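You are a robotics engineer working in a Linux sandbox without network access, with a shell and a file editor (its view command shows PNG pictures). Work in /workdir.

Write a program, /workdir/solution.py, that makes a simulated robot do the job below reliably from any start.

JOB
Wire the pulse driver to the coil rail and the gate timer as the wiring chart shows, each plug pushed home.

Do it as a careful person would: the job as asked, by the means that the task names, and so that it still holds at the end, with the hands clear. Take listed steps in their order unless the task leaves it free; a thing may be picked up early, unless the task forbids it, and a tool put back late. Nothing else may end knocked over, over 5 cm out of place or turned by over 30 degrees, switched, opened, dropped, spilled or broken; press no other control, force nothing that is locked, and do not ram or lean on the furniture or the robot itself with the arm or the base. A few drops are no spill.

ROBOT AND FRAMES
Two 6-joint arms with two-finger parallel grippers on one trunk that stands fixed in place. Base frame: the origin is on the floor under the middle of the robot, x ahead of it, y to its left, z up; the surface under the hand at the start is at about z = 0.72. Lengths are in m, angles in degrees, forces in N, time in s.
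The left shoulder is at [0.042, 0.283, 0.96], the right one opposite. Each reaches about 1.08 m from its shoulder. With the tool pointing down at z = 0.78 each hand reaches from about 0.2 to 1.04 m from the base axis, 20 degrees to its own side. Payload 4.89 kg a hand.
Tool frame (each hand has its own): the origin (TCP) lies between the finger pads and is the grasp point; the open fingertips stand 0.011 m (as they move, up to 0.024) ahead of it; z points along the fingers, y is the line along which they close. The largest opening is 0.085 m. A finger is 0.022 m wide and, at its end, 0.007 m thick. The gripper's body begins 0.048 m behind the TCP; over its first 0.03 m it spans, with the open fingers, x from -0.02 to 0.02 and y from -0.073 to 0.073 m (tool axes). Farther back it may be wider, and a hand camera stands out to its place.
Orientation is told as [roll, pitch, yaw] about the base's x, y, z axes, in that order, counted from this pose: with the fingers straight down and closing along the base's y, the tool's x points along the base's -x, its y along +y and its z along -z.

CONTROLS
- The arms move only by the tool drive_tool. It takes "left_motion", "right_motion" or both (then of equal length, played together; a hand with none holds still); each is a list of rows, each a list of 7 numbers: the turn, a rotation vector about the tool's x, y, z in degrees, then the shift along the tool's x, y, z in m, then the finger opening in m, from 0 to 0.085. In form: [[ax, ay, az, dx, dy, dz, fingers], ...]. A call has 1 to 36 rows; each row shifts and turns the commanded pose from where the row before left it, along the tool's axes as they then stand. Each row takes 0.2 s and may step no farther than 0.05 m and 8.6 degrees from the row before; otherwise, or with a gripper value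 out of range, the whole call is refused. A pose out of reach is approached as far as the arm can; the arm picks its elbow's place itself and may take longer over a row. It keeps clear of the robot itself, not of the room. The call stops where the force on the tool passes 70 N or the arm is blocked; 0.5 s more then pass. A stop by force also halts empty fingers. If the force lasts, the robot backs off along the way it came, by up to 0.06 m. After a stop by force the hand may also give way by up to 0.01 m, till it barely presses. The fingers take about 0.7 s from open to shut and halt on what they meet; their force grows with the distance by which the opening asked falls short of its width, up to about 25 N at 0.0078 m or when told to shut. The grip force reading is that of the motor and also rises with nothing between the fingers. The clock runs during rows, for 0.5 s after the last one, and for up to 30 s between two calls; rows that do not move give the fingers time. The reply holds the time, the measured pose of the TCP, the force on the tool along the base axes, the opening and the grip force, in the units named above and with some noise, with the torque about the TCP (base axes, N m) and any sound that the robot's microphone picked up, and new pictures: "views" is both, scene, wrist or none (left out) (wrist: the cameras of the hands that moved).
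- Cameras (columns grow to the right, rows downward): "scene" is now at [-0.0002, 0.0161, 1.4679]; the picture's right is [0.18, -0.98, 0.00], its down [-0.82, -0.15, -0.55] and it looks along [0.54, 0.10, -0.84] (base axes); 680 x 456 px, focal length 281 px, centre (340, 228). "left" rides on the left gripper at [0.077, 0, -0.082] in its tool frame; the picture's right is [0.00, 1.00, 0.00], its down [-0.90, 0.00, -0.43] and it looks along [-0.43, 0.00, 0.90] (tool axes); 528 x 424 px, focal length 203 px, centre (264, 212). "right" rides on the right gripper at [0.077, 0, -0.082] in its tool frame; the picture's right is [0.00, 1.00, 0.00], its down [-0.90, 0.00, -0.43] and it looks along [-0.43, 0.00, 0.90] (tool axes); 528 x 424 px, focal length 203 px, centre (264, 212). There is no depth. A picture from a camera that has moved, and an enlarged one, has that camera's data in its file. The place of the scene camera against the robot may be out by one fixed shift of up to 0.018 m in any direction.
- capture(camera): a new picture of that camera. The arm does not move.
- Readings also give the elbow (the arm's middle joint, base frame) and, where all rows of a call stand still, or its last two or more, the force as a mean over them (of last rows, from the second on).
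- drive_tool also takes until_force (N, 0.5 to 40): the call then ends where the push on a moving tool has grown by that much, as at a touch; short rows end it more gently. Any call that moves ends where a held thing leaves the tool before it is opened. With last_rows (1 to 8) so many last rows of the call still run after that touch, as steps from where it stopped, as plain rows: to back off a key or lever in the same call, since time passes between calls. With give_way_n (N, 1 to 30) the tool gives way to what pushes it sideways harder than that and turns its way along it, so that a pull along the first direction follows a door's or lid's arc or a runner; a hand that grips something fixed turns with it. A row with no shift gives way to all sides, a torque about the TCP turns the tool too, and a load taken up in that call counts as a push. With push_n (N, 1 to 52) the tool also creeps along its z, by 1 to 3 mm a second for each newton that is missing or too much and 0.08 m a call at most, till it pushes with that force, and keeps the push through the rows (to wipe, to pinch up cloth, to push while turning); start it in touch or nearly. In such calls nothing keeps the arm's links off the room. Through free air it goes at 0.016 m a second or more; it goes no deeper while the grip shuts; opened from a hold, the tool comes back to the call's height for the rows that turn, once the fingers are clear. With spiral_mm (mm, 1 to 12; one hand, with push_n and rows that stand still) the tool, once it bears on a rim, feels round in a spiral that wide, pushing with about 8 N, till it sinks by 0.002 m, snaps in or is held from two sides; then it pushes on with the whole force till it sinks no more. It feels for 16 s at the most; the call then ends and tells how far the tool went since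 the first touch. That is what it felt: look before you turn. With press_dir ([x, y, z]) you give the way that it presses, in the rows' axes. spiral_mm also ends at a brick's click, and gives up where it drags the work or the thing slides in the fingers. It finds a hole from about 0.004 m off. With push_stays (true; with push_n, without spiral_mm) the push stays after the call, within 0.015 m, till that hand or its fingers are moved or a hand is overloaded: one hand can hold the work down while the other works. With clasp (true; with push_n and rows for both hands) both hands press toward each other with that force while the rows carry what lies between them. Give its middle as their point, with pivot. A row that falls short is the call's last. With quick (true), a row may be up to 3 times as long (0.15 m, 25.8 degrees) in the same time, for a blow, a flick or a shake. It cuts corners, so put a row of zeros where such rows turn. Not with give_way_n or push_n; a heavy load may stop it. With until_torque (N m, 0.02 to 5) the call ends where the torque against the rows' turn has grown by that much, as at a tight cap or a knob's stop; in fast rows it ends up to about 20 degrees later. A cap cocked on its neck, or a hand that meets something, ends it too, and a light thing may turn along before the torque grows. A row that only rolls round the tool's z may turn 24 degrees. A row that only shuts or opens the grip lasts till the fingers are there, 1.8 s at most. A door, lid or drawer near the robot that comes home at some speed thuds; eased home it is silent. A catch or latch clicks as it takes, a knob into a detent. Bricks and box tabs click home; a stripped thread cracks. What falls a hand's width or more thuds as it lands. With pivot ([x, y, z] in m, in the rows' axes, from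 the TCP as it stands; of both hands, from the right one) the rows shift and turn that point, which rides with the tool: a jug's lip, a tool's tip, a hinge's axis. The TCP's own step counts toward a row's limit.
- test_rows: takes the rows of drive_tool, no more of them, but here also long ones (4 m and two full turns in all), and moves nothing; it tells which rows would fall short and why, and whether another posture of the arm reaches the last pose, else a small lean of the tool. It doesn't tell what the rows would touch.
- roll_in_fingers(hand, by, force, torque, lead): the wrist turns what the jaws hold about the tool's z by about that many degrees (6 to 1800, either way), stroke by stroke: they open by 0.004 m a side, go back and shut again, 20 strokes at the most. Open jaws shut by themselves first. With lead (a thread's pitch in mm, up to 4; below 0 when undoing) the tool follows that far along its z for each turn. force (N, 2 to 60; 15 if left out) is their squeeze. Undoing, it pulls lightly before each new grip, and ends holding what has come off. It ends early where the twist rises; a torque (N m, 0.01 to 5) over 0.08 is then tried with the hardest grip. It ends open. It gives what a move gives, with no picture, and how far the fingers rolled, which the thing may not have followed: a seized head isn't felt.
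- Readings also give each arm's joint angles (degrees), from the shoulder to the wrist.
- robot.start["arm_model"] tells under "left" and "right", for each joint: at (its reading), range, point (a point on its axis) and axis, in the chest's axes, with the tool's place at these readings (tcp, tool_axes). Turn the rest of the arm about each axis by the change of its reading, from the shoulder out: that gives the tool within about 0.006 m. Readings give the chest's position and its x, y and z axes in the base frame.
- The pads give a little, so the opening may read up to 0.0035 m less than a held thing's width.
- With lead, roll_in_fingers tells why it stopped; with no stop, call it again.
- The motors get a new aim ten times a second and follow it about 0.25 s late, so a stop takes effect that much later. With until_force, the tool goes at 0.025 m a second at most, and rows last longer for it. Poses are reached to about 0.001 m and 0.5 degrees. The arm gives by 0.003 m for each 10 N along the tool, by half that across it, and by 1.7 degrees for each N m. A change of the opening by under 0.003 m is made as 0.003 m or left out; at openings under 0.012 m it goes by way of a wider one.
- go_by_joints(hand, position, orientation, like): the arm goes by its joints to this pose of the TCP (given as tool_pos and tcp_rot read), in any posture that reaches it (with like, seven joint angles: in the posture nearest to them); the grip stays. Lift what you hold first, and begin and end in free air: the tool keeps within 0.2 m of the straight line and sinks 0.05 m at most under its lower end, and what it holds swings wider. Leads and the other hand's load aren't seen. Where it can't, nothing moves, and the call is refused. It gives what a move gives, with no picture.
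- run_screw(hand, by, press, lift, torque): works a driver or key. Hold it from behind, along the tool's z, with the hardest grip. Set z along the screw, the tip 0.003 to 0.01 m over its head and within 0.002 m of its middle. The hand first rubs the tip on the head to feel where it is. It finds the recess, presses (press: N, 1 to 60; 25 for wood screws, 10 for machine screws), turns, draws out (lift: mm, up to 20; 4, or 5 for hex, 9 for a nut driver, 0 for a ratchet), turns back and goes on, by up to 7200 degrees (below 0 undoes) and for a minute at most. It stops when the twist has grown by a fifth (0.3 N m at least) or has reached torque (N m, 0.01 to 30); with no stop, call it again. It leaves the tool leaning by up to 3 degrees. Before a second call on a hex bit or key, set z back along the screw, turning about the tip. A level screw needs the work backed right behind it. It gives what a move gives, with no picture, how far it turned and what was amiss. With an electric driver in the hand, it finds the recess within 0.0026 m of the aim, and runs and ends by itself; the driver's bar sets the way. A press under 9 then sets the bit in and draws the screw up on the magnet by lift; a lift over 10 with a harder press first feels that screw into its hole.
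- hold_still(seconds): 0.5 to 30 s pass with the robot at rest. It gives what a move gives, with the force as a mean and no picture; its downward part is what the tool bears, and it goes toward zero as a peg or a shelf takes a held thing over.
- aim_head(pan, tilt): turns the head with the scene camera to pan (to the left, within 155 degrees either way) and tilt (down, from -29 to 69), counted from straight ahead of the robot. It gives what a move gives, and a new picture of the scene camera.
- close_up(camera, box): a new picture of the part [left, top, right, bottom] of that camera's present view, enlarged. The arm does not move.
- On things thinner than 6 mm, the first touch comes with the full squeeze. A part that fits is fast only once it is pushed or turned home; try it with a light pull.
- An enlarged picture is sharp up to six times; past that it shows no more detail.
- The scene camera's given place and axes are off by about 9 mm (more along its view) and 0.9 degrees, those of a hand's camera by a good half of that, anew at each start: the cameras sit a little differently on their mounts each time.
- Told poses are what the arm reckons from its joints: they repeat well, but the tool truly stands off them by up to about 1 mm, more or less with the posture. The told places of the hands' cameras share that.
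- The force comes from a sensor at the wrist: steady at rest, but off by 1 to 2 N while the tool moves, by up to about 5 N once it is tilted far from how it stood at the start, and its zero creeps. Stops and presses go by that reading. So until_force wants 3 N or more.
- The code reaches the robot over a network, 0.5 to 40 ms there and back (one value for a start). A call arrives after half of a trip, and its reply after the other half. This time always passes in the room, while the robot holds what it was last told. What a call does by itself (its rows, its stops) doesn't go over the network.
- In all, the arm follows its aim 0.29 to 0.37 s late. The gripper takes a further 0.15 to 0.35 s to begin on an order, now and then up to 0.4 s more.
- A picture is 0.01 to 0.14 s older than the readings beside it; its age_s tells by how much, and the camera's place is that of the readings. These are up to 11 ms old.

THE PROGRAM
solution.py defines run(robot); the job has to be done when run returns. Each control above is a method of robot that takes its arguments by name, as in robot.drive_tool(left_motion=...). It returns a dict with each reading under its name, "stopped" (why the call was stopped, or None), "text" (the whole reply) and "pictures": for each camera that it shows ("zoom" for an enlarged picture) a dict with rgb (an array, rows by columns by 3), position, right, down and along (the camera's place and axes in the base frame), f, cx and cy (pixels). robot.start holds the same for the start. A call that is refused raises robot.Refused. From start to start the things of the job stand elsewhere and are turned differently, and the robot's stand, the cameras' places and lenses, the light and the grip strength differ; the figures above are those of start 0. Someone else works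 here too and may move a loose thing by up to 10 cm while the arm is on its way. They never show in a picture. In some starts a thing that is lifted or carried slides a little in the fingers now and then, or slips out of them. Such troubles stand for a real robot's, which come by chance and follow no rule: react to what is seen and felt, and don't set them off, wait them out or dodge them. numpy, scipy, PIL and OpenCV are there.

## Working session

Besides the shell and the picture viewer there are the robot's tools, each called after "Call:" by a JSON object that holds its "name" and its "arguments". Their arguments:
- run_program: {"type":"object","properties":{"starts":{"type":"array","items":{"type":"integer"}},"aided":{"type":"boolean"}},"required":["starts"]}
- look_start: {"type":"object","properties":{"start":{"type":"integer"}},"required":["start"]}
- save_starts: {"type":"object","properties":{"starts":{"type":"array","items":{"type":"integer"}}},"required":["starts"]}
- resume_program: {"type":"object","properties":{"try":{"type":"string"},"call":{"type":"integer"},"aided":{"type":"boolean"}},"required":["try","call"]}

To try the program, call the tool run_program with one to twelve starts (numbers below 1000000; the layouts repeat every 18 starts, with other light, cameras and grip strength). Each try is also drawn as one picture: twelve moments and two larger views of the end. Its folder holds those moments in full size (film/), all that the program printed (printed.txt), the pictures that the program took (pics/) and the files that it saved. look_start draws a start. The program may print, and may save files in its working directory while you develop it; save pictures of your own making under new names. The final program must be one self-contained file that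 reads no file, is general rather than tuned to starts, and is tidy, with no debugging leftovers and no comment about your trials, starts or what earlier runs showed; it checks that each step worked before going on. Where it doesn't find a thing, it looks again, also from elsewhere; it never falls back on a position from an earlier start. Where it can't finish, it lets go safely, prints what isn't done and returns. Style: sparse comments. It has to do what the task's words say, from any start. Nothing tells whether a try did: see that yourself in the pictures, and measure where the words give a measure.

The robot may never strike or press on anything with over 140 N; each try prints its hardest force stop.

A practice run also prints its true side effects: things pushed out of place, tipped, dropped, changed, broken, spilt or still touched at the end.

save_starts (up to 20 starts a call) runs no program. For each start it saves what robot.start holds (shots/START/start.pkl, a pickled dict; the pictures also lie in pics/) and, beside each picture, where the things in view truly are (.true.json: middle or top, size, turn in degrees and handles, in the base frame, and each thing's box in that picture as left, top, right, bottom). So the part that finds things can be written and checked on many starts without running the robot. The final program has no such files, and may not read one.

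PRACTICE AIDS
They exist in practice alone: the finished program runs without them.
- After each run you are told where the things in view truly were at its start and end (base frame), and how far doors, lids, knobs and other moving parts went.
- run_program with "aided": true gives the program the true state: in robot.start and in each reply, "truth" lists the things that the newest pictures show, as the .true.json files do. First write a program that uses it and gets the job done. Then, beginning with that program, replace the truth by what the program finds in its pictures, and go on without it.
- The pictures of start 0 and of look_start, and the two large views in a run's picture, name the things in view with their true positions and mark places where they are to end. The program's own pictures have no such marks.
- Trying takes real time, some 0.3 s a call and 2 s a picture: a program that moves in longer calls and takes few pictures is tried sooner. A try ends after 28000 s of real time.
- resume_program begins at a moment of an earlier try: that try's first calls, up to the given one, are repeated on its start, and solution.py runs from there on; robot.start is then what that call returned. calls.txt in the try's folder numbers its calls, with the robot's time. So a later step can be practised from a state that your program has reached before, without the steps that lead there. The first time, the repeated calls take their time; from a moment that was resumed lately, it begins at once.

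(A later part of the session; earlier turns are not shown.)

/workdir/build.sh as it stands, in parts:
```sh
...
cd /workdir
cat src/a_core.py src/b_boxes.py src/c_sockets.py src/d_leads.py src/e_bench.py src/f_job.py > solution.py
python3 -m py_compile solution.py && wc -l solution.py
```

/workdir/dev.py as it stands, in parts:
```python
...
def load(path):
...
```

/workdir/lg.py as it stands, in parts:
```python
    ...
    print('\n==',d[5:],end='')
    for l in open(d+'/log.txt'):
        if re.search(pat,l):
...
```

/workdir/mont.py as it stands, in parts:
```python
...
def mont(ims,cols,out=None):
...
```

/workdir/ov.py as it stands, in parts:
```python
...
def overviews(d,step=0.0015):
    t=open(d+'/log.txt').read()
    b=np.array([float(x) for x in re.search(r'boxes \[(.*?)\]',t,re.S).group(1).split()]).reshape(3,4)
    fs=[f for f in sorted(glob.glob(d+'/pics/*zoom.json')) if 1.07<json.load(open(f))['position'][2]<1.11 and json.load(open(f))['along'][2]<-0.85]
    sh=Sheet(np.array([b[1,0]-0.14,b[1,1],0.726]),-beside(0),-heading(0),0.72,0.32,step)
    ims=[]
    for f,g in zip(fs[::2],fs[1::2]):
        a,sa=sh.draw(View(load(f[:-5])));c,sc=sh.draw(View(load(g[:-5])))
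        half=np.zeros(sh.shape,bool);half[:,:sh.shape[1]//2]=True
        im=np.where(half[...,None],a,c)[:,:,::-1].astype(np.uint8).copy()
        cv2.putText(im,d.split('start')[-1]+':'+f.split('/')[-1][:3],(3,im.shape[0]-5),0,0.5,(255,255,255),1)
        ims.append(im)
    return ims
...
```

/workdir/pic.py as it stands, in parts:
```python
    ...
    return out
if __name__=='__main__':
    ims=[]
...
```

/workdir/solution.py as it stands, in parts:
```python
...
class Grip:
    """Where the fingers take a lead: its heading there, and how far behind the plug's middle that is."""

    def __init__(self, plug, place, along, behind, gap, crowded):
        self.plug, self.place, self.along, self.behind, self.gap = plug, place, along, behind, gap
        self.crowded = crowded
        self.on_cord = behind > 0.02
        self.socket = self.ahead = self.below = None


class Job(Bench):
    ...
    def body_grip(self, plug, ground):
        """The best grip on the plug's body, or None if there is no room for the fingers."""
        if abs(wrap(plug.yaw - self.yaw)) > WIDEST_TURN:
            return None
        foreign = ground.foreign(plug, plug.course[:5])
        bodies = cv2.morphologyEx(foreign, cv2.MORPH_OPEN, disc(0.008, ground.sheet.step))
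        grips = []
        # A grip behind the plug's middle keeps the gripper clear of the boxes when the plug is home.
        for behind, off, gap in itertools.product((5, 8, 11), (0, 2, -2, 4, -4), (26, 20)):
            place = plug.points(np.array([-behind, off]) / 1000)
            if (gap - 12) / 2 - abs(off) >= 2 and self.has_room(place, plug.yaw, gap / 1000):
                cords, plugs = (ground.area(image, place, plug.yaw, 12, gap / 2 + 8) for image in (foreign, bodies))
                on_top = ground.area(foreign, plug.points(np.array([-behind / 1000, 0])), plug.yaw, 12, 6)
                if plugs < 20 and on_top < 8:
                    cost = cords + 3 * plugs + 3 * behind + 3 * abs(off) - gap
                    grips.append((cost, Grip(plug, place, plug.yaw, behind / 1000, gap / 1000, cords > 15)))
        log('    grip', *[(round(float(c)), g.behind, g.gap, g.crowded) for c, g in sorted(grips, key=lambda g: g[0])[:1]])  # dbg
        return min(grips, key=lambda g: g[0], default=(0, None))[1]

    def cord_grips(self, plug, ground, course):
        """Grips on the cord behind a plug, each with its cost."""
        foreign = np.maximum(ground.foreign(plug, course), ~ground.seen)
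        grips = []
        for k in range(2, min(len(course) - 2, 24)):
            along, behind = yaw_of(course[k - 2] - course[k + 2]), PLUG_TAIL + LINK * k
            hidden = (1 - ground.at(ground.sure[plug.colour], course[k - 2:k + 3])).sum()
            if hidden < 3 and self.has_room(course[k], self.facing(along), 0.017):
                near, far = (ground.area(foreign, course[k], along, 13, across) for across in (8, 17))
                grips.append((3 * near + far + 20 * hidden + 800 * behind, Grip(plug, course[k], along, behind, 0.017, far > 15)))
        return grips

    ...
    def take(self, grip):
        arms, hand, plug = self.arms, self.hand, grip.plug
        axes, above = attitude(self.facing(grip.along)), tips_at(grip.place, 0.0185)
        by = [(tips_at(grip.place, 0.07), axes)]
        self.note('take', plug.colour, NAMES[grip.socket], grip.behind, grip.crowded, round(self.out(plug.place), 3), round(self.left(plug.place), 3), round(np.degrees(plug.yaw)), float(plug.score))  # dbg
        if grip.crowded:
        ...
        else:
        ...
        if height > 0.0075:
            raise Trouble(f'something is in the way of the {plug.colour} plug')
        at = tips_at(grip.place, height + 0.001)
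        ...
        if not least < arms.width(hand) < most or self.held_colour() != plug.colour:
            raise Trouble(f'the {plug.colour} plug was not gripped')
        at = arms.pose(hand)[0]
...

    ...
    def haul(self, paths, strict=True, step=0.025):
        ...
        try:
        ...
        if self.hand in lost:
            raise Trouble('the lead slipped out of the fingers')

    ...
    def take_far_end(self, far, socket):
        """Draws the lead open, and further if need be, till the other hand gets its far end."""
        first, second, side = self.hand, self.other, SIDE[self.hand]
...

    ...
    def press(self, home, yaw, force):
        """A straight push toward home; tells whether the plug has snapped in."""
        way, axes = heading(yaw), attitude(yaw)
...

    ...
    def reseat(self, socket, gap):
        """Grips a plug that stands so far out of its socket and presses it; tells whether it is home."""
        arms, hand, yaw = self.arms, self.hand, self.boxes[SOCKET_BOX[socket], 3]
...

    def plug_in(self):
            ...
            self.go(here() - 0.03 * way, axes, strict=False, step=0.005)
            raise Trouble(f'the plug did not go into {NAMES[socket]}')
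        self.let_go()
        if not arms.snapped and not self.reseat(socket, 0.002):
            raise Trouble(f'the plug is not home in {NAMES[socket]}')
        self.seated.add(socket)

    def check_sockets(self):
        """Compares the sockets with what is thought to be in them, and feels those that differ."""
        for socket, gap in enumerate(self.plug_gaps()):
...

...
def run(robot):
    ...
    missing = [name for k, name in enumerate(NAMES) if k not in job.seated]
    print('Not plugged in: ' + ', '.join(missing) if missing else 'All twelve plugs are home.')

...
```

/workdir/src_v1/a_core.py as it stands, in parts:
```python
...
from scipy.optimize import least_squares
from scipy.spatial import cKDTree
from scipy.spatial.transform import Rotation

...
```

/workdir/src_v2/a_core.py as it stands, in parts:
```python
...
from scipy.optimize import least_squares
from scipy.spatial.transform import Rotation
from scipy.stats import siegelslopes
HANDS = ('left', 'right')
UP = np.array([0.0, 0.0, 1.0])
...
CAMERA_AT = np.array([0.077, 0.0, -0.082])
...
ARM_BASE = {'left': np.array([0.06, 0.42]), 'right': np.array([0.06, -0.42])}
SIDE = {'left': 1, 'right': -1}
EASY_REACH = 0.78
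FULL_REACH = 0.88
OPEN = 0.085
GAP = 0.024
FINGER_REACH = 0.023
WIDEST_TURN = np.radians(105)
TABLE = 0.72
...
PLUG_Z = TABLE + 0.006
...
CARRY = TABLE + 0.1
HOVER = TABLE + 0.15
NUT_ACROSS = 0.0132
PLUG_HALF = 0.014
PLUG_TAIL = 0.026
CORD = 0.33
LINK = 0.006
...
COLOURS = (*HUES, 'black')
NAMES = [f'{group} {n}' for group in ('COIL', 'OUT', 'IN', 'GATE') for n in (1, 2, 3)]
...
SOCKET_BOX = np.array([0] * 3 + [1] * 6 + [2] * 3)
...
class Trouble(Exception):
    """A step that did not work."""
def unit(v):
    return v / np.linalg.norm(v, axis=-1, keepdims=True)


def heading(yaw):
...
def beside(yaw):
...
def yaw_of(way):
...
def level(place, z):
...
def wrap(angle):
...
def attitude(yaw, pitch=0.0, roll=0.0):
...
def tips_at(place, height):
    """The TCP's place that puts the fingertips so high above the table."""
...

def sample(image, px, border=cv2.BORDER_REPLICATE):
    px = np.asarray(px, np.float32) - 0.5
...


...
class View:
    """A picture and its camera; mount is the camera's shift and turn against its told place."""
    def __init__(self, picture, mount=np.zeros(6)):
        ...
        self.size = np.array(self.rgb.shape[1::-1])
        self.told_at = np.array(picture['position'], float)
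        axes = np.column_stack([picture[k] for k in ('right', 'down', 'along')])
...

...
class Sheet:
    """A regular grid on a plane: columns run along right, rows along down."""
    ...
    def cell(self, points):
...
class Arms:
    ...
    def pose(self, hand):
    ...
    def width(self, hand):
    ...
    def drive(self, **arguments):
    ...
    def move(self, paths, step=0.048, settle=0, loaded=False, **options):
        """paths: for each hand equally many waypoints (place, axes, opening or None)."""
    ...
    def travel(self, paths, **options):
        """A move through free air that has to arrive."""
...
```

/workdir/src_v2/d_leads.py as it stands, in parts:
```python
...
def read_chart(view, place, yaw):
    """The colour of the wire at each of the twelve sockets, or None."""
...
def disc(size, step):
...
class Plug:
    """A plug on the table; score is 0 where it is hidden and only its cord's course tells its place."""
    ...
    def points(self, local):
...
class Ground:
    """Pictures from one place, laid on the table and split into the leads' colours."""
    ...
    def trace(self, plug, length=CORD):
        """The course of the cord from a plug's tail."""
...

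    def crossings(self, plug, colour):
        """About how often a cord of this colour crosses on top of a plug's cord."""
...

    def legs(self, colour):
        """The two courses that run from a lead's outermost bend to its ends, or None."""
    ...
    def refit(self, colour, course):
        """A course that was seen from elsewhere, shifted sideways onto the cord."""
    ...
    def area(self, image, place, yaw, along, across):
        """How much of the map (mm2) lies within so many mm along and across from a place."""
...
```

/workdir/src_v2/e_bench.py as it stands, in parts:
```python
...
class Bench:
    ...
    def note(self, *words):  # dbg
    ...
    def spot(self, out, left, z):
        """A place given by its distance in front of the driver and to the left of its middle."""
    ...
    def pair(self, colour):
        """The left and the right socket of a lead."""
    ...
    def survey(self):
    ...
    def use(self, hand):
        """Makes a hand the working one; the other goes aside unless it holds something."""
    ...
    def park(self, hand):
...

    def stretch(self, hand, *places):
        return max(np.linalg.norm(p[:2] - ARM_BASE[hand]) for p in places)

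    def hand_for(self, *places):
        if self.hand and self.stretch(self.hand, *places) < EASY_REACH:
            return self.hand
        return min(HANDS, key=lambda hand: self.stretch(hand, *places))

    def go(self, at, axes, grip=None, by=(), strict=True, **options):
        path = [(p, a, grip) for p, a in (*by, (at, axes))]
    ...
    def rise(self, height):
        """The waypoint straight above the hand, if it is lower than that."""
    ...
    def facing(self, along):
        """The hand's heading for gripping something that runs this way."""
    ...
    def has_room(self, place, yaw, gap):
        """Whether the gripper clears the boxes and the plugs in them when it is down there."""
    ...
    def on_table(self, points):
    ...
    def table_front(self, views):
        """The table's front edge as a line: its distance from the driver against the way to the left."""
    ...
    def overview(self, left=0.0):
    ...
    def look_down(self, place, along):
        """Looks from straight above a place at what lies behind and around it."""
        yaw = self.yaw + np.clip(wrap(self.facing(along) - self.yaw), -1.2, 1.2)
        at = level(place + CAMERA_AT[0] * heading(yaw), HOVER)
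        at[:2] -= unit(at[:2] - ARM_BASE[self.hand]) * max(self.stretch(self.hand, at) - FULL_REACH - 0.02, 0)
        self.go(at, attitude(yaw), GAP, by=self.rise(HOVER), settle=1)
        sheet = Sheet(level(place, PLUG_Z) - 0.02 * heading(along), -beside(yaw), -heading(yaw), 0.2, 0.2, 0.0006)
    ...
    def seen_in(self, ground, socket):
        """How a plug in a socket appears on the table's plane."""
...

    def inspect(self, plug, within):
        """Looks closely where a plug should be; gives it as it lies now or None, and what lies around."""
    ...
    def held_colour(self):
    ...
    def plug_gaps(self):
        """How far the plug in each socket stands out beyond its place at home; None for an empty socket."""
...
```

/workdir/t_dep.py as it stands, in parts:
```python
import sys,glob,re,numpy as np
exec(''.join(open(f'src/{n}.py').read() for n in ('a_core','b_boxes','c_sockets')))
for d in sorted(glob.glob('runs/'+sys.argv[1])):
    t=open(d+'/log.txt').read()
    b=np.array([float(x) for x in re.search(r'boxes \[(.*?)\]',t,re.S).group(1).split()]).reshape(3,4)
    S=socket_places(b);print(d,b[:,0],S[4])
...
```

View /workdir/v/a.png

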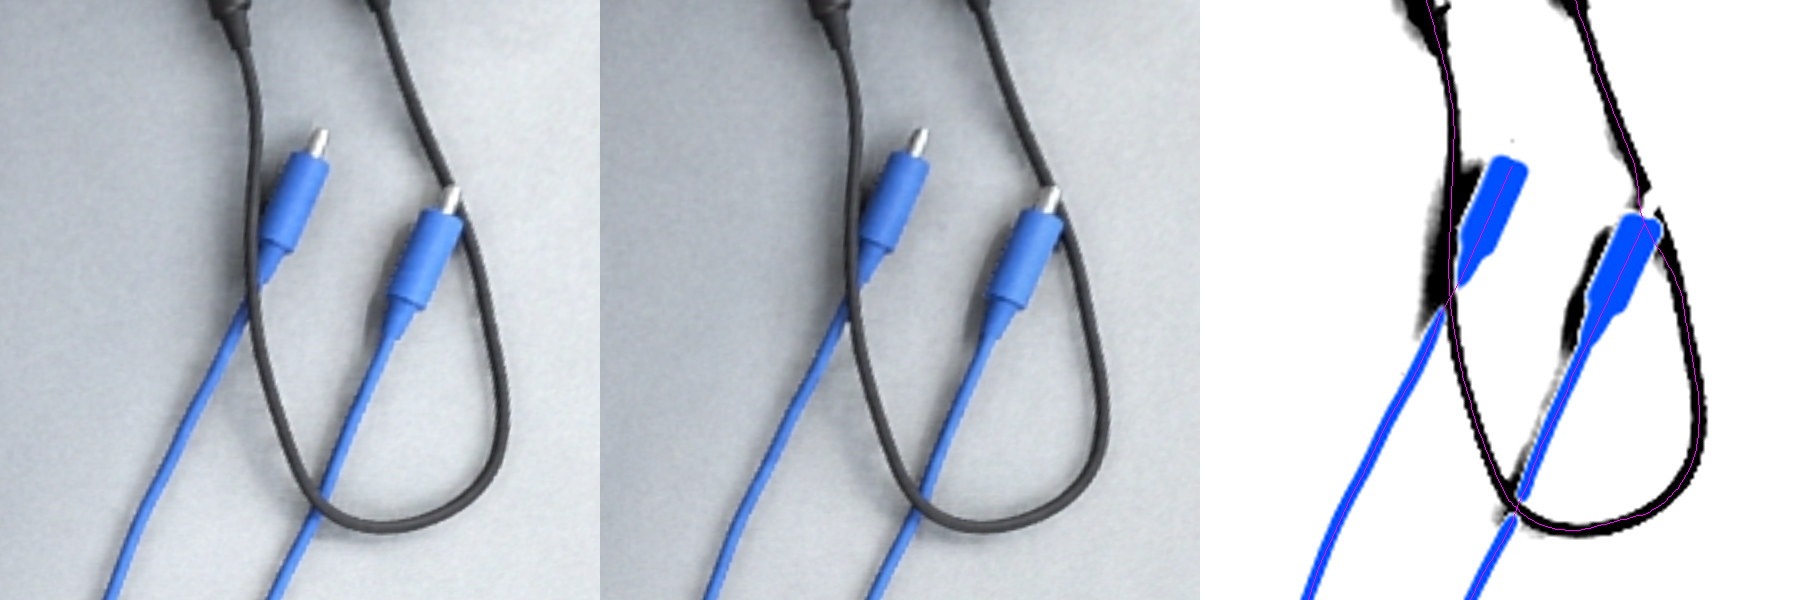

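```bash
cd /workdir; python3 - <<'E'
p='src/a_core.py'; s=open(p).read()
s=s.replace("from scipy.spatial.transform","from scipy.spatial import cKDTree\nfrom scipy.spatial.transform")
s=s.replace("""EASY_REACH = 0.78
FULL_REACH = 0.88
""","""ARM_LENGTH = 0.77
""")
s=s.replace("HOVER = TABLE + 0.15\n","HOVER = TABLE + 0.15\nHIGH = TABLE + 0.19\nHANGING = TABLE + 0.45\n")
s=s.replace("    return v / np.linalg.norm(v, axis=-1, keepdims=True)","    return v / (np.linalg.norm(v, axis=-1, keepdims=True) + 1e-12)")
s=s.replace('''def sample(image''','''def reach_left(hand, places):
    """How far places lie within a hand's reach and clear of the other shoulder; below 0 where they do not."""
    wrist = np.sqrt(np.maximum(ARM_LENGTH ** 2 - (places[..., 2] - TABLE) ** 2, 0))
    stretch = np.linalg.norm(places[..., :2] - ARM_BASE[hand], axis=-1)
    apart = np.linalg.norm(places[..., :2] - [0.14, -0.33 * SIDE[hand]], axis=-1)
    return np.min([np.hypot(wrist + 0.1, 0.133) - stretch, apart - 0.27, places[..., 0] - 0.24], axis=0)


def within_reach(hand, place):
    """The nearest place on the way to the hand's own side that it reaches."""
    way = place + np.outer(np.linspace(0, 1, 60), [0.45, 0.25 * SIDE[hand], place[2]] - place)
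    return way[np.argmax(reach_left(hand, way) > 0)]


def resampled(points, step):
    way = np.concatenate([[0], np.cumsum(np.linalg.norm(np.diff(points, axis=0), axis=1))])
    return np.stack([np.interp(np.arange(0, way[-1], step), way, p) for p in points.T], -1)


def sample(image''',1)
open(p,'w').write(s)

p='src/d_leads.py'; s=open(p).read()
a=s.index("    def crossings(self"); b=s.index("    def legs(self")
s=s[:a]+s[b:]
s+='''


class Lead:
    """A lead as it lies: its loose ends, and its line in steps of 1 mm from the first of them on."""

    def __init__(self, ground, colour, ends, halves):
        self.colour, self.ends = colour, ends
        self.line = resampled(np.concatenate([halves[0], halves[1][::-1]]), 0.001)
        self.tree = cKDTree(self.line)
        across = np.cross(UP, unit(np.gradient(self.line, axis=0)))
        shows = np.where(ndimage.binary_erosion(ground.seen, iterations=3), ground.shares[colour], np.float32(1))
        self.shows = ground.at(shows, self.line + np.array([-0.0008, 0, 0.0008])[:, None, None] * across, 1).max(0)
        self.beneath = {}

    def distance(self, points):
        return np.minimum(self.tree.query(points, distance_upper_bound=0.04)[0], 0.04)

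    def under(self, other):
        """Where along its line the other lead is seen on top of it."""
        distance, nearest = other.tree.query(self.line)
        unbroken = ndimage.minimum_filter1d(other.shows, 3)[nearest]
        return (distance < 0.0025) & (self.shows < np.minimum(unbroken - 0.1, 0.7))

    def seen_from(self, plug):
        """The line from this end on, and how many of its points come before anything lies on it."""
        order = slice(None, None, 1 if plug is self.ends[0] else -1)
        covered = np.any([np.zeros(len(self.line)), *self.beneath.values()], axis=0)[order]
        return self.line[order], int(np.append(covered, True).argmax())

    def side(self, plug):
        """1 for the end that is on the left when the lead lies in its natural bend, else -1."""
        line = self.seen_from(plug)[0] - plug.place
        return 1 if np.cross(line[:-1], line[1:])[:, 2].sum() > 0 else -1
'''
open(p,'w').write(s)

p='src/e_bench.py'; s=open(p).read()
a=s.index("    def stretch(self"); b=s.index("    def go(self")
s=s[:a]+'''    def hand_for(self, *places):
        spare = {hand: reach_left(hand, np.array(places)).min() for hand in HANDS}
        return self.hand if spare[self.hand] > 0.08 else max(HANDS, key=spare.get)

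'''+s[b:]
s=s.replace("""        at = level(place + CAMERA_AT[0] * heading(yaw), HOVER)
        at[:2] -= unit(at[:2] - ARM_BASE[self.hand]) * max(self.stretch(self.hand, at) - FULL_REACH - 0.02, 0)
""","""        at = within_reach(self.hand, level(place + CAMERA_AT[0] * heading(yaw), HOVER))
""")
s=s.replace('''    def inspect(self''','''    def lead(self, ground, colour):
        """A lead as it lies, or None if it is not found."""
        seated = [self.seen_in(ground, k) for k in self.pair(colour) if k in self.seated]
        ends = self.ends(ground, colour) if len(seated) < 2 else []
        links = int(CORD / 2 / LINK) + 1
        halves = [np.concatenate([plug.points(np.array([[0.012, 0.0]])), plug.course[:links]]) for plug in ends]
        halves += [ground.trace(plug, CORD / 2) for plug in seated]
        return Lead(ground, colour, ends, halves) if len(halves) == 2 else None

    def inspect(self''')
open(p,'w').write(s)
E
cat > src/f_job.py <<'E'


class Planner(Bench):
    """Decides which lead to plug in or to move. No lead is plugged in over one that is still loose."""

    def __init__(self, robot):
        super().__init__(robot)
        self.scene = self.target = None
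        self.leads, self.waiting, self.awkward = {}, set(), set()
        self.laid = dict.fromkeys(COLOURS, 0)
        self.setbacks = dict.fromkeys(COLOURS, 0)

    def take_stock(self, left):
        self.scene = self.overview(left)
        self.leads = {c: lead for c in COLOURS if (lead := self.lead(self.scene, c))}
        for lower, upper in itertools.permutations(self.leads.values(), 2):
            later = self.laid[upper.colour] - self.laid[lower.colour]
            covered = upper.distance(lower.line) < 0.0025 if later > 0 else lower.under(upper)
            if lower.ends and covered.any() and later < 0:  # dbg
                log('    vetoed', lower.colour, upper.colour, np.flatnonzero(covered))  # dbg
            if lower.ends and later >= 0 and covered.any():
                lower.beneath[upper.colour] = covered
        log('    beneath', {c: list(l.beneath) for c, l in self.leads.items() if l.beneath})  # dbg

    def with_loose_ends(self, count):
        return [c for c, lead in self.leads.items() if len(lead.ends) == count]

    def in_loop(self, colour, points):
        """Which points a lead covers or comes close to once it is plugged in."""
        middle = self.left(self.sockets[self.pair(colour)]).mean()
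        half = np.interp(self.out(points), (0.06, 0.1, 0.14, 0.175, 0.195), (0.102, 0.08, 0.055, 0.03, 0))
        return np.abs(self.left(points) - middle) < half

    def blockers(self, colour):
        """The loose leads that have to be moved before this one is plugged in; it may be one of them."""
        loose = set(self.with_loose_ends(2))
        found = {c for c in loose - {colour} if self.in_loop(colour, self.leads[c].line).any()}
        for _ in loose:
            found |= {upper for c in (colour, *found) for upper in self.leads[c].beneath} & loose
        return found

    def by_hands(self, lead):
        """The lead's left and right end."""
        return sorted(lead.ends, key=lambda plug: -self.left(plug.place))

    def handy(self, lead):
        """Whether both hands can take the lead as it lies."""
        return (not lead.beneath and lead.colour not in self.awkward
                and all(reach_left(hand, plug.place) > 0 and abs(wrap(plug.yaw - self.yaw)) < WIDEST_TURN
                        for hand, plug in zip(HANDS, self.by_hands(lead))))

    def crowding(self, plug):
        """How hard a plug is to take: about 0 in the open, 1 beside a cord."""
        foreign = self.scene.foreign(plug, plug.course[:5])
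        return self.scene.area(foreign, plug.place, plug.yaw, 12, 18) / 100 + 6 * (1 - plug.score)

    def choose_target(self):
        def burden(colour):
            lead = self.leads[colour]
            moves = self.blockers(colour) | (set() if self.handy(lead) else {colour})
            return (len(moves) + 0.1 * sum(map(self.crowding, lead.ends)) - 0.5 * (colour == self.target)
                    + 0.4 * sum(self.setbacks[c] for c in moves | {colour}))

        self.target = min(self.with_loose_ends(2), key=burden)
        self.waiting = self.blockers(self.target)
        self.note('target', self.target, sorted(self.waiting), self.handy(self.leads[self.target]))  # dbg

    def layout(self, lead, plug, hand):
        """The best V in which a hand that holds this end can lay a lead: cost, both plugs' places, heading."""
        side = lead.side(plug)
        outs, lefts, turns = (grid.reshape(-1, 1) for grid in np.meshgrid(
            np.arange(0.09, 0.23, 0.0125), np.arange(-0.2, 0.2, 0.0125), np.radians((-24, -12, 0, 12, 24))))
        share = np.linspace(1.1, -1.1, 45)
        back, across = 0.125 * (1 - np.abs(share)), side * 0.155 * share
        outs = outs + back * np.cos(turns) + across * np.sin(turns)
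        lefts = lefts + across * np.cos(turns) - back * np.sin(turns)
        lines = self.spot(0, 0, PLUG_Z) - outs[..., None] * heading(self.yaw) + lefts[..., None] * beside(self.yaw)
        near, far = lines[:, 2], lines[:, -3]
        cost = 0.3 * np.abs(turns[:, 0]) + 0.5 * np.linalg.norm(far - plug.place, axis=1)
        clearance = np.full(outs.shape, 0.04)
        for colour, other in self.leads.items():
            if other is not lead:
                distance = other.distance(lines)
                clearance = np.minimum(clearance, distance)
                weight = 8 if colour in (self.target, *self.waiting) else 1 if other.ends else 0.1
                cost += weight * np.clip((0.03 - distance.min(1)) / 0.025, 0, 1)
                if other.ends:
                    inside = np.mean([self.in_loop(colour, lines + shift * heading(self.yaw)).any(1)
                                      for shift in (0, 0.01, 0.02)], axis=0)
                    cost += (8 if colour == self.target else 1) * inside
        cost += 250 * np.maximum(0.024 - clearance[:, :5].min(1), 0) + 1.2 * (1 - clearance[:, -5:].min(1) / 0.04)
        front = self.front[1]
        cost += 20 * np.maximum(outs.max(1) - front + 0.01, 0)
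        seen = cv2.erode(self.scene.seen.astype(np.float32), disc(0.03, self.scene.sheet.step))
        for k, margin in ((2, 0.0), (-3, 0.03)):
            cost += 50 * ((self.scene.at(seen, lines[:, k]) < 1) | (np.abs(lefts[:, k]) > 0.34 - margin)
                          | (outs[:, k] < 0.07 + margin) | (outs[:, k] > front - 0.04 - margin))
        hanging = far + 0.04 * heading(self.yaw) + (HANGING - PLUG_Z) * UP
        cost += 50 * (np.minimum(reach_left(hand, near), reach_left(hand, hanging)) < 0)
        ends = (near, far)[::side]
        cost += 1.5 * (np.minimum(reach_left('left', ends[0]), reach_left('right', ends[1])) < 0.02)
        best = cost.argmin()
        return cost[best], near[best], far[best], self.yaw + turns[best, 0] + side * 0.9

    def ways_to_move(self, colours):
        """The lead that is best moved first, and its ends in order of ease, each with a hand."""
        ways = []
        for colour in colours:
            lead = self.leads[colour]
            for plug in lead.ends:
                line, free = lead.seen_from(plug)
                cost, hand = min((self.layout(lead, plug, hand)[0] + 60 * (reach_left(hand, plug.place) < 0), hand)
                                 for hand in HANDS)
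                cost += self.crowding(plug) + 6 * (free < len(line)) + (len(line) - free) / 30 + self.setbacks[colour]
                ways.append((cost, lead, plug, hand))
        ways.sort(key=lambda way: way[0])
        log('    ways', [(round(float(c), 1), l.colour, l.side(p), h) for c, l, p, h in ways])  # dbg
        return ways[0][1], [(plug, hand) for _, lead, plug, hand in ways if lead is ways[0][1]]

    def resting_place(self, socket):
        """A free place and heading for the loose end of a lead whose other end is plugged in."""
        ground, colour = self.scene, self.chart[socket]
        start = self.left(self.sockets[sum(self.pair(colour)) - socket])
        side = np.sign(self.left(self.sockets[socket]) - start)
        taken = np.clip(sum(s for c, s in ground.sure.items() if c != colour) + ~ground.seen, 0, 1)
        places = []
        for span, swing in itertools.product(np.arange(0.13, 0.26, 0.01), np.radians((0, 8, 16, 24, 32, 40))):
            place = self.spot(0.05 + 0.2 * np.sin(swing) + 0.2 * span, start + side * (span + 0.02) * np.cos(swing), PLUG_Z)
            yaw = self.yaw + side * min(3.7 * span + 1.3 * swing + 0.2, 1.6)
            cost = ground.area(taken, place, yaw, 28, 22) + 2 * ground.area(taken, place, yaw, 28, 8)
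            cost += 1500 * abs(span - 0.2) + 100 * abs(swing - 0.25) + 5000 * (reach_left(self.hand, place) < 0)
            places.append((cost, place, yaw))
        return min(places, key=lambda p: p[0])[1:]


class Grip:
    """Where the fingers take a lead: its heading there, and how far behind the plug's middle that is."""

    def __init__(self, plug, place, along, behind, gap, crowded):
        self.plug, self.place, self.along, self.behind, self.gap = plug, place, along, behind, gap
        self.crowded = crowded
        self.on_cord = behind > 0.02
        self.end = self.socket = self.ahead = self.below = self.pluggable = None


class Job(Planner):

    # Taking a lead

    def body_grip(self, plug, ground):
        """The best grip on the plug's body, or None if there is no room for the fingers."""
        foreign = ground.foreign(plug, plug.course[:5])
        bodies = cv2.morphologyEx(foreign, cv2.MORPH_OPEN, disc(0.008, ground.sheet.step))
        grips = []
        # A grip behind the plug's middle keeps the gripper clear of the boxes when the plug is home.
        for behind, off, gap in itertools.product((5, 8, 11), (0, 2, -2, 4, -4), (26, 20)):
            place = plug.points(np.array([-behind, off]) / 1000)
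            if (gap - 12) / 2 - abs(off) >= 2 and self.has_room(place, plug.yaw, gap / 1000):
                cords, plugs = (ground.area(image, place, plug.yaw, 12, gap / 2 + 8) for image in (foreign, bodies))
                on_top = ground.area(foreign, plug.points(np.array([-behind / 1000, 0])), plug.yaw, 12, 6)
                if plugs < 20 and on_top < 8:
                    cost = cords + 3 * plugs + 3 * behind + 3 * abs(off) - gap
                    grips.append((cost, Grip(plug, place, plug.yaw, behind / 1000, gap / 1000, cords > 15)))
        log('    grip', *[(round(float(c)), g.behind, g.gap, g.crowded) for c, g in sorted(grips, key=lambda g: g[0])[:1]])  # dbg
        return min(grips, key=lambda g: g[0], default=(0, None))[1]

    def cord_grips(self, plug, ground, course):
        """Grips on the cord behind a plug, each with its cost."""
        foreign = np.maximum(ground.foreign(plug, course), ~ground.seen)
        grips = []
        for k in range(2, min(len(course) - 2, 24)):
            along, behind = yaw_of(course[k - 2] - course[k + 2]), PLUG_TAIL + LINK * k
            hidden = (1 - ground.at(ground.sure[plug.colour], course[k - 2:k + 3])).sum()
            if hidden < 3 and self.has_room(course[k], self.facing(along), 0.017):
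                near, far = (ground.area(foreign, course[k], along, 13, across) for across in (8, 17))
                grips.append((3 * near + far + 20 * hidden + 800 * behind, Grip(plug, course[k], along, behind, 0.017, far > 15)))
        return grips

    def touch_down(self, axes):
        self.go(tips_at(self.arms.aim[self.hand][0], -0.006), axes, strict=False, step=0.004, until_force=4)
        return self.arms.pose(self.hand)[0][2] - FINGER_REACH - TABLE

    def take(self, grip, end):
        arms, hand, plug = self.arms, self.hand, grip.plug
        yaw = self.facing(grip.along)
        axes, above = attitude(yaw), tips_at(grip.place, 0.0185)
        by = [(tips_at(grip.place, 0.07), axes)]
        self.note('take', plug.colour, grip.behind, grip.crowded, round(self.out(plug.place), 3), round(self.left(plug.place), 3), round(np.degrees(plug.yaw)), float(plug.score))  # dbg
        if grip.crowded:
            # Shut fingers pass between the cords and push them aside as they open.
            self.go(tips_at(grip.place, 0.045), axes, 0.0, by=by, settle=1)
            self.go(above, axes, step=0.005, until_force=6)
            self.go(above, axes, grip.gap, strict=False, settle=1)
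        else:
            self.go(above, axes, grip.gap, by=by, settle=1)
        height = self.touch_down(axes)
        self.note('down', height)  # dbg
        if height > 0.0075:
            raise Trouble(f'something is in the way of the {plug.colour} plug')
        at = tips_at(grip.place, height + 0.001)
        arms.move({hand: [(at, axes, None), (at, axes, 0.0)]})
        self.note('shut')  # dbg
        least, most = (0.0012, 0.0095) if grip.on_cord else (0.0105, 0.014)
        if not least < arms.width(hand) < most or self.held_colour() != plug.colour:
            raise Trouble(f'the {plug.colour} plug was not gripped')
        at = arms.pose(hand)[0]
        grip.end, grip.below = end, at[2] - PLUG_Z
        grip.ahead = PLUG_HALF + (plug.place - at) @ heading(plug.yaw)
        grip.pluggable = not grip.on_cord and np.cos(yaw - grip.along) > 0
        self.held[hand] = grip

    def take_plug(self, ways):
        """Takes the first of these ends, each with its hand, that has room for the fingers."""
        for end, hand in ways:
            if end.score > 0:
                self.use(hand)
                plug, ground = self.inspect(end, 0.018)
                if plug is None and end.score > 0.95:
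                    raise Trouble(f'the {end.colour} lead has been moved')
                grip = plug and self.body_grip(plug, ground)
                if grip:
                    self.take(grip, end)
                    return True
        return False

    def take_cord(self, ends):
        grips = [grip for end in ends for grip in self.cord_grips(end, self.scene, end.course)]
        if grips:
            rough = min(grips, key=lambda g: g[0])[1]
            self.use(self.hand_for(rough.place, rough.plug.course[-1]))
            ground = self.look_down(rough.place, rough.along)
            grips = self.cord_grips(rough.plug, ground, ground.refit(rough.plug.colour, rough.plug.course))
        if not grips:
            raise Trouble(f'the {ends[0].colour} lead cannot be reached')
        grip = min(grips, key=lambda g: g[0])[1]
        self.take(grip, grip.plug)

    def take_somehow(self, ways):
        """Takes a lead by a plug or else by its cord; after setbacks it begins differently."""
        turn = self.setbacks[ways[0][0].colour] % 4
        if turn == 3 or not self.take_plug(ways[::-1] if turn == 2 else ways):
            self.take_cord([end for end, _ in ways])

    def take_far_end(self, far):
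        """Draws the lead open, and further if need be, till the other hand gets its far end."""
        first, second, side = self.hand, self.other, SIDE[self.hand]
        out, left = min(0.24, self.boxes[1, 0] - 0.31), self.left(far.place)
        depth, far = max(out - self.out(far.place), 0), Plug(far.colour, far.place, far.yaw)
        for span in (0.24, 0.3, 0.35):
            self.use(first)
            if side * (self.left(self.arms.aim[first][0]) - left) < span:
                at = self.spot(out, left + side * max(span ** 2 - depth ** 2, 0.2 ** 2) ** 0.5, CARRY)
                at, axes = within_reach(first, at), attitude(self.yaw + side * 0.8)
                self.haul([*self.rise(CARRY), (at, axes), (at - 0.04 * UP, axes)], gently=True)
                way = level(far.place - at, 0)
                far.place = far.place - unit(way) * max(np.linalg.norm(way) - 0.22, 0)
            elif span > 0.24:
                continue
            self.use(second)
            plug, ground = self.inspect(far, 0.11)
            far = plug or far
            grip = plug and abs(wrap(plug.yaw - self.yaw)) < WIDEST_TURN and self.body_grip(plug, ground)
            if grip and self.attempt(self.take, grip, far):
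                return
            self.let_go()
        self.use(first)

    # Carrying a lead and laying it down

    def haul(self, path, other_path=None, gently=False, step=0.025):
        """Moves what is held; gently, it stops if the lead catches on something."""
        paths = {self.hand: path, self.other: other_path} if other_path else {self.hand: path}
        paths = {hand: [(at, axes, None) for at, axes in path] for hand, path in paths.items()}
        try:
            self.arms.travel(paths, settle=1, step=step, **(dict(until_force=7) if gently else {}))
        finally:
            for hand in paths:
                if self.arms.width(hand) < (0.001 if self.held[hand].on_cord else 0.009):
                    self.held[hand] = None
        if not all(self.held[hand] for hand in paths):
            raise Trouble('the lead slipped out of the fingers')

    def carry(self, path):
        """Carries a plug; a hand with the lead's other end keeps alongside."""
        alongside = [(self.spot(max(self.out(at), 0.08), self.left(at) + 0.21 * SIDE[self.other], max(at[2], CARRY)),
                      attitude(self.yaw)) for at, _ in path]
        self.haul(path, self.held[self.other] and alongside)

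    def lift(self):
        """Lifts what is held; a lead that is held at both ends comes clear of the table."""
        if self.held[self.other]:
            paths = [[(level(self.arms.aim[hand][0], HIGH), self.arms.aim[hand][1])] for hand in (self.hand, self.other)]
            self.haul(*paths, gently=True)
        elif self.rise(CARRY):
            self.haul(self.rise(CARRY), gently=True)

    def turning_to(self, yaw):
        """The hand's attitude that gives what it holds this heading, or comes closest."""
        turn = wrap(yaw_of(-self.arms.aim[self.hand][1][:, 0]) - self.yaw) + wrap(yaw - self.held[self.hand].along)
        return attitude(self.yaw + np.clip(turn, -WIDEST_TURN, WIDEST_TURN))

    def set_down(self, path, place, yaw, axes):
        """Follows a path and leaves the held end lying at a place."""
        grip = self.held[self.hand]
        # A plug that hangs from its cord is dragged into line.
        first, last = (place - share * grip.behind * heading(yaw) for share in (0.4, 1))
        self.haul([*path, (tips_at(first, 0.035), axes), (tips_at(last, 0.018), axes)], step=0.02)
        self.touch_down(axes)
        self.note('laid', round(self.out(place), 3), round(self.left(place), 3), round(np.degrees(yaw)))  # dbg
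        self.let_go()

    def lay_out(self, lead):
        """Peels a lead off the table and off any other lead till it hangs, and lays it down as an open V."""
        hand, grip = self.hand, self.held[self.hand]
        _, near, far, yaw = self.layout(lead, grip.end, hand)
        axes = self.turning_to(yaw)
        line, free = lead.seen_from(grip.end)
        last = line[free - 1]
        away = 0.15 * unit(line[max(free - 12, 0)] - last) if free < len(line) else 0.06 * heading(yaw)
        top = self.spot(np.clip(self.out(last + away), 0.05, 0.26), self.left(last + away), HANGING)
        slack = max(free / 1000 - grip.behind, 0.13)
        path = [level(line[free // 2], TABLE + max(0.42 * slack, 0.1)), last + 0.85 * slack * unit(top - last), top]
        self.haul([*self.rise(CARRY), *((within_reach(hand, at), axes) for at in path)], gently=True)
        self.laid[lead.colour] = max(self.laid.values()) + 1
        log('    far end', round(self.out(far), 3), round(self.left(far), 3))  # dbg
        start = far + 0.037 * heading(yaw - lead.side(grip.end) * 0.9)
        self.haul([(level(start, HANGING), axes)], step=0.012)
        way = near - 0.4 * grip.behind * heading(yaw) - start
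        arc = [level(start + way * np.cos(a), TABLE + 0.035 + (0.35 - grip.behind) * np.sin(a) ** 1.3)
               for a in np.radians((90, 70, 50, 30, 12))]
        self.set_down([(at, axes) for at in arc], near, yaw, axes)
        self.awkward.discard(lead.colour)

    def lay_down(self):
        """Lays the loose end of a lead that is plugged in at its other end in the open."""
        grip = self.held[self.hand]
        place, yaw = self.resting_place(grip.socket)
        at, axes = self.arms.aim[self.hand]
        new_axes, path = self.turning_to(yaw), []
        if at[2] < CARRY - 0.01:
            back = at - grip.on_cord * 0.03 * heading(grip.along)
            back = back if self.out(back) >= min(self.out(at), 0.07) else at
            path = [(back + 0.012 * UP, axes), (level(back, CARRY), axes)]
        self.haul([*path, (level(place - 0.4 * grip.behind * heading(yaw), CARRY), new_axes)], gently=True)
        self.set_down([], place, yaw, new_axes)

    def put_back(self):
        """Sets what is held down where it was taken, so that its cord is slack when the fingers open."""
        grip = self.held[self.hand]
        if grip:
            at, axes = self.arms.aim[self.hand][0], attitude(self.facing(grip.plug.yaw))
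            if at[2] > TABLE + 0.04:
                self.go(level(grip.place, min(at[2], CARRY)), axes, strict=False, step=0.02, until_force=12)
            self.touch_down(self.arms.aim[self.hand][1])
        self.let_go()

    def let_go(self):
        if self.arms.grip[self.hand] == 0:
            self.go(*self.arms.aim[self.hand], 0.021, strict=False, loaded=True, settle=1)
        self.held[self.hand] = None

    def free_hands(self):
        for hand in sorted(HANDS, key=lambda h: h != self.hand):
            if self.arms.grip[hand] == 0:
                self.use(hand)
                self.put_back()

    # Pushing a plug home

    def press(self, home, yaw, force):
        """A straight push toward home; tells whether the plug has snapped in."""
        way, axes = heading(yaw), attitude(yaw)
        start = home + way * ((self.arms.aim[self.hand][0] - home) @ way)
        self.go(home + 0.02 * way, axes, by=[(start, axes)], strict=False, loaded=True, step=0.003, until_force=force)
        self.note('press', force, (self.arms.pose(self.hand)[0] - home) * 1000)  # dbg
        return self.arms.snapped

    def feel_for_hole(self):
        arms, hand = self.arms, self.hand
        arms.drive(**{hand + '_motion': [[0.0] * 7] * 3}, push_n=14, spiral_mm=6, press_dir=[-1, 0, 0])
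        arms.aim[hand] = arms.pose(hand)
        self.note('spiral')  # dbg
        return arms.snapped

    def reseat(self, socket, gap):
        """Grips a plug that stands so far out of its socket and presses it; tells whether it is home."""
        arms, hand, yaw = self.arms, self.hand, self.boxes[SOCKET_BOX[socket], 3]
        way, axes = heading(yaw), attitude(yaw)
        home = self.sockets[socket] - (PLUG_HALF + 0.006) * way + 0.018 * UP
        at = home - gap * way
        self.go(at, axes, 0.021, strict=False, step=0.005, until_force=6)
        arms.move({hand: [(at, axes, None), (at, axes, 0.0)]})
        self.note('regrip')  # dbg
        gripped = arms.width(hand) > 0.0105
        if gripped:
            self.press(home, yaw, 36)
        there = gripped and (arms.snapped or (home - arms.pose(hand)[0]) @ way < 0.004)
        self.let_go()
        return there

    def plug_in(self):
        arms, hand, grip = self.arms, self.hand, self.held[self.hand]
        socket, yaw = grip.socket, self.boxes[SOCKET_BOX[grip.socket], 3]
        way, axes = heading(yaw), attitude(yaw)
        home = self.sockets[socket] - grip.ahead * way + grip.below * UP
        ready = home - 0.022 * way
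        self.lift()
        first = level(ready - 0.08 * way, HIGH) if self.held[self.other] else level(ready - 0.03 * way, CARRY)
        grip.along = yaw
        self.carry([(first, axes), (level(ready - 0.005 * way, CARRY), axes), (ready, axes)])
        self.laid[grip.plug.colour] = max(self.laid.values()) + 1
        self.go(ready, axes, strict=False, settle=1)
        self.note('ready', NAMES[socket], (arms.pose(hand)[0] - ready) * 1000, grip.ahead, grip.below)  # dbg
        self.robot.close_up(camera=hand, box=[198, 205, 330, 311])  # dbg

        def short():
            return (home - arms.pose(hand)[0]) @ way

        def here():
            return arms.pose(hand)[0] + short() * way

        arms.snapped = False
        if not self.press(home, yaw, 22) and short() < 0.007:
            self.press(here(), yaw, 36)
        if not arms.snapped and short() > 0.004:
            self.robot.close_up(camera=hand, box=[198, 205, 330, 311])  # dbg
            if not self.feel_for_hole() and short() < 0.009:
                self.press(here(), yaw, 36)
        if not arms.snapped and short() > 0.004:
            self.robot.close_up(camera=hand, box=[198, 205, 330, 311])  # dbg
            self.go(here() - 0.03 * way, axes, strict=False, step=0.005)
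            raise Trouble(f'the plug did not go into {NAMES[socket]}')
        self.let_go()
        if not arms.snapped and not self.reseat(socket, 0.002):
            raise Trouble(f'the plug is not home in {NAMES[socket]}')
        self.seated.add(socket)

    def check_sockets(self):
        """Compares the sockets with what is thought to be in them, and feels those that differ."""
        for socket, gap in enumerate(self.plug_gaps()):
            if (gap is None) == (socket in self.seated) or (gap or 0) > 0.005:
                gap, at = max(gap or 0, 0), self.sockets[socket] - 0.02 * heading(self.yaw)
                self.use(self.hand_for(at))
                self.go(level(at - gap * heading(self.yaw), CARRY), attitude(self.yaw), 0.021,
                        by=[*self.rise(HOVER), (level(at, HOVER), attitude(self.yaw))], settle=1)
                self.arms.snapped = False
                (self.seated.add if self.reseat(socket, gap) else self.seated.discard)(socket)

    # The job

    def attempt(self, action, *arguments):
        try:
            action(*arguments)
        except Trouble as trouble:
            self.note('TROUBLE', trouble)  # dbg
            return False
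        return True

    def holding(self):
        return [hand for hand in HANDS if self.held[hand]]

    def move_lead(self, lead, ways):
        self.take_somehow(ways)
        self.lay_out(lead)

    def wire_lead(self, lead):
        """Takes a lead with both hands and plugs in both ends, the one at the outer box first."""
        ends, sockets = dict(zip(HANDS, self.by_hands(lead))), dict(zip(HANDS, self.pair(lead.colour)))
        others = dict(zip(HANDS, HANDS[::-1]))
        order = sorted(HANDS, key=lambda hand: self.crowding(ends[hand])
                       + 10 * max(SIDE[hand] * self.left(ends[others[hand]].place) - 0.1, 0))
        if not self.take_plug([(ends[hand], hand) for hand in order]):
            raise Trouble(f'there is no room to take the {lead.colour} plugs')
        self.take_far_end(ends[self.other])
        if len(self.holding()) == 1 and self.setbacks[lead.colour] < 2:
            self.setbacks[lead.colour] += 1
            return self.lay_out(lead)
        for hand in sorted(self.holding(), key=lambda hand: SOCKET_BOX[sockets[hand]] == 1):
            if self.held[hand]:
                self.use(hand)
                self.held[hand].socket = sockets[hand]
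                self.attempt(self.plug_in)
        for hand in self.holding():
            self.use(hand)
            self.lay_down()
        if not self.seated.issuperset(sockets.values()):
            raise Trouble(f'the {lead.colour} lead is not plugged in')

    def finish_lead(self, lead):
        """Plugs in the loose end of a lead whose other end is home, or else lays it where it is easier to take."""
        end, socket = lead.ends[0], next(k for k in self.pair(lead.colour) if k not in self.seated)
        self.take_somehow([(end, self.hand_for(end.place, self.sockets[socket]))])
        self.held[self.hand].socket = socket
        if not self.held[self.hand].pluggable:
            self.lay_down()
        elif not self.attempt(self.plug_in):
            if self.held[self.hand]:
                self.lay_down()
            raise Trouble(f'the {lead.colour} lead is not plugged in')

    def next_step(self):
        """What to do next, with which lead."""
        begun = sorted(self.with_loose_ends(1), key=self.setbacks.get)
        if begun:
            return self.finish_lead, self.leads[begun[0]]
        if not self.with_loose_ends(2):
            raise Trouble('no loose lead was found')
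        self.choose_target()
        if not self.waiting and self.handy(self.leads[self.target]):
            return self.wire_lead, self.leads[self.target]
        return self.move_lead, *self.ways_to_move(self.waiting or {self.target})

    def one_round(self, troubles):
        self.take_stock((0, 0.1, -0.1)[troubles // 2 % 3])
        action, lead, *rest = self.next_step()
        if not self.attempt(action, lead, *rest):
            self.setbacks[lead.colour] += 1
            self.awkward.add(lead.colour)
            self.free_hands()
            raise Trouble(f'the {lead.colour} lead needs another go')

    def wire(self):
        troubles = 0
        for _ in range(32):
            troubles = 0 if self.attempt(self.one_round, troubles) else troubles + 1
            if (troubles and self.seated) or len(self.seated) == 12:
                if self.attempt(self.check_sockets) and len(self.seated) == 12:
                    return


def run(robot):
    job = Job(robot)
    try:
        job.survey()
        job.read_chart()
        job.wire()
    except (Trouble, robot.Refused) as trouble:
        print(trouble)
    if job.hand:
        job.free_hands()
        job.park(job.hand)
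    missing = [name for k, name in enumerate(NAMES) if k not in job.seated]
    print('Not plugged in: ' + ', '.join(missing) if missing else 'All twelve plugs are home.')
E
./build.sh; grep -n "stretch\|FULL_REACH\|EASY_REACH" solution.py
cat > t_plan.py <<'E'
# offline planner on the overviews of a run:  t_plan.py run:i,j
import sys,glob,re,json,time,types
from dev import load
from mont import mont
src=''.join(open(f'src/{n}.py').read() for n in ('a_core','b_boxes','c_sockets','d_leads','e_bench','f_job'))
exec(src)
def log(*w): print(*w)
CH=['red','yellow','blue','red','yellow','blue','green','orange','black','green','orange','black']
BGR=dict(red=(0,0,255),orange=(0,140,255),yellow=(0,230,230),green=(0,200,0),blue=(255,80,0),black=(0,0,0))
def paint(g):
    im=np.full(g.sheet.shape+(3,),255.0)
    for c in COLOURS: im=im*(1-g.shares[c][...,None])+g.shares[c][...,None]*np.array(BGR[c])
    im[~g.seen]=200
    return im.astype(np.uint8)
def jobs(run,idx):
    d='runs/'+run
    t=open(d+'/log.txt').read()
    b=np.array([float(x) for x in re.search(r'boxes \[(.*?)\]',t,re.S).group(1).split()]).reshape(3,4)
    fs=[f for f in sorted(glob.glob(d+'/pics/*zoom.json')) if 1.07<json.load(open(f))['position'][2]<1.11 and json.load(open(f))['along'][2]<-0.85]
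    states=[];seated=set();last=None;laid=dict.fromkeys(COLOURS,0);col=None
    for l in t.split('\n'):
        if ' order ' in l or 'beneath' in l or l.startswith('under'): states.append((set(seated),dict(laid)))
        m=re.search(r' take (\w+)',l)
        if m: col=m[1]
        if ' ready ' in l or 'far end' in l: laid[col]=max(laid.values())+1
        m=re.search(r' ready (\w+ \d)',l)
        if m: last=NAMES.index(m[1])
        if 'snap' in l and last is not None: seated.add(last)
    for i in idx:
        if 2*i+1>=len(fs) or i>=len(states): continue
        j=Job.__new__(Job); j.boxes=b;j.chart=CH;j.seated,j.laid=states[i];j.setbacks=dict.fromkeys(COLOURS,0);j.hand='left'
        j.target=None;j.waiting=set();j.awkward=set()
        j.note=lambda *w:print(*w)
        sh=Sheet(j.spot(0.155,0,PLUG_Z),-beside(j.yaw),-heading(j.yaw),0.74,0.31,0.001)
        vs=[View(load(f[:-5])) for f in fs[2*i:2*i+2]]
        j.front=j.table_front(vs)
        j.scene=Ground(vs,sh,j.on_table(sh.points()))
        j.overview=lambda left,j=j:j.scene
        yield j
if __name__=='__main__':
  ims=[]
  for a in sys.argv[1:]:
    p=a.split(':')
    for j in jobs(p[0],[int(x) for x in p[1].split(',')]):
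        print('==',a); t0=time.time()
        g=j.scene;im=paint(g);sh=g.sheet
        j.take_stock(0)
        act,lead,*rest=j.next_step()
        P=lambda q:tuple(int(x) for x in sh.cell(q))
        if rest:
            plug,hand=rest[0][0]
            c,n,f,y=j.layout(lead,plug,hand)
            apex=(n+f)/2-0.125*heading(y-0.9*lead.side(plug))
            cv2.polylines(im,[np.array([P(n),P(apex),P(f)])],False,BGR[lead.colour],1); cv2.circle(im,P(n),8,(255,0,255),2); cv2.circle(im,P(plug.place),14,(255,0,255),2)
        print('   time %.1f'%(time.time()-t0))
        cv2.putText(im,a+' '+act.__name__+' '+lead.colour+' for '+str(j.target),(3,305),0,0.5,(0,0,0),1)
        for c,l in j.leads.items():
            cv2.polylines(im,[sh.cell(l.line).round().astype(np.int32)],False,(255,0,255),1)
            for k,pl in enumerate(l.ends):
                q=P(pl.place)
                cv2.putText(im,'%s%d'%(c[0],pl.score*100),(q[0]-15,q[1]-25-10*k),0,0.4,(128,0,128),1)
        ims.append(im)
  mont(ims,3,'v/a.png')
E
python3 t_plan.py 011_start{3,4,5,6,7,8,9,10}:0 010_start{0,1,2}:0 012_start8:1
```

```text
1513 solution.py
95:    stretch = np.linalg.norm(places[..., :2] - ARM_BASE[hand], axis=-1)
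97:    return np.min([np.hypot(wrist + 0.1, 0.133) - stretch, apart - 0.27, places[..., 0] - 0.24], axis=0)
== 011_start3:0
    beneath {'blue': ['black'], 'black': ['blue']}
target yellow ['orange', 'red'] True
    ways [(2.7, 'red', -1, 'left'), (3.1, 'red', 1, 'right'), (3.8, 'orange', 1, 'right'), (3.9, 'orange', -1, 'right')]
   time 1.8
== 011_start4:0
    beneath {}
target red ['orange'] True
    ways [(2.7, 'orange', -1, 'right'), (4.1, 'orange', 1, 'right')]
   time 1.0
== 011_start5:0
    beneath {'red': ['orange'], 'orange': ['red'], 'blue': ['black'], 'black': ['blue']}
target yellow ['orange', 'red'] True
    ways [(17.1, 'red', -1, 'right'), (17.4, 'red', 1, 'right'), (18.0, 'orange', 1, 'right'), (21.6, 'orange', -1, 'right')]
   time 1.7
== 011_start6:0
    beneath {}
target orange ['blue'] True
    ways [(3.3, 'blue', -1, 'left'), (4.6, 'blue', 1, 'left')]
   time 1.2
== 011_start7:0
    beneath {'yellow': ['orange'], 'green': ['blue'], 'blue': ['green']}
target red ['orange', 'yellow'] True
    ways [(5.2, 'orange', -1, 'right'), (6.9, 'orange', 1, 'right'), (19.8, 'yellow', -1, 'right'), (19.9, 'yellow', 1, 'right')]
   time 2.0
== 011_start8:0
    beneath {'red': ['orange'], 'orange': ['red']}
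target yellow ['orange', 'red'] True
    ways [(13.6, 'orange', 1, 'left'), (15.5, 'red', -1, 'right'), (17.4, 'red', 1, 'right'), (20.2, 'orange', -1, 'right')]
   time 1.8
== 011_start9:0
    beneath {}
target yellow ['orange', 'red'] True
    ways [(3.8, 'red', 1, 'right'), (4.1, 'orange', 1, 'right'), (4.3, 'orange', -1, 'right'), (4.3, 'red', -1, 'right')]
   time 2.0
== 011_start10:0
    beneath {'yellow': ['orange'], 'green': ['blue']}
target yellow ['orange'] False
    ways [(2.6, 'orange', 1, 'right'), (3.1, 'orange', -1, 'right')]
   time 1.4
== 010_start0:0
    beneath {}
target yellow ['orange', 'red'] True
    ways [(2.3, 'red', 1, 'right'), (2.5, 'red', -1, 'left'), (3.5, 'orange', 1, 'right'), (3.6, 'orange', -1, 'right')]
   time 1.7
== 010_start1:0
    beneath {'yellow': ['orange']}
target orange ['black', 'blue'] True
    ways [(1.7, 'blue', -1, 'left'), (2.0, 'black', -1, 'left'), (2.0, 'black', 1, 'left'), (3.8, 'blue', 1, 'right')]
   time 1.7
== 010_start2:0
    beneath {}
target yellow ['orange'] True
    ways [(3.6, 'orange', 1, 'left'), (4.8, 'orange', -1, 'right')]
   time 1.1
== 012_start8:1
    beneath {'red': ['orange'], 'yellow': ['orange']}
target yellow ['orange'] False
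    ways [(4.2, 'orange', -1, 'right'), (4.9, 'orange', 1, 'left')]
   time 1.1
```

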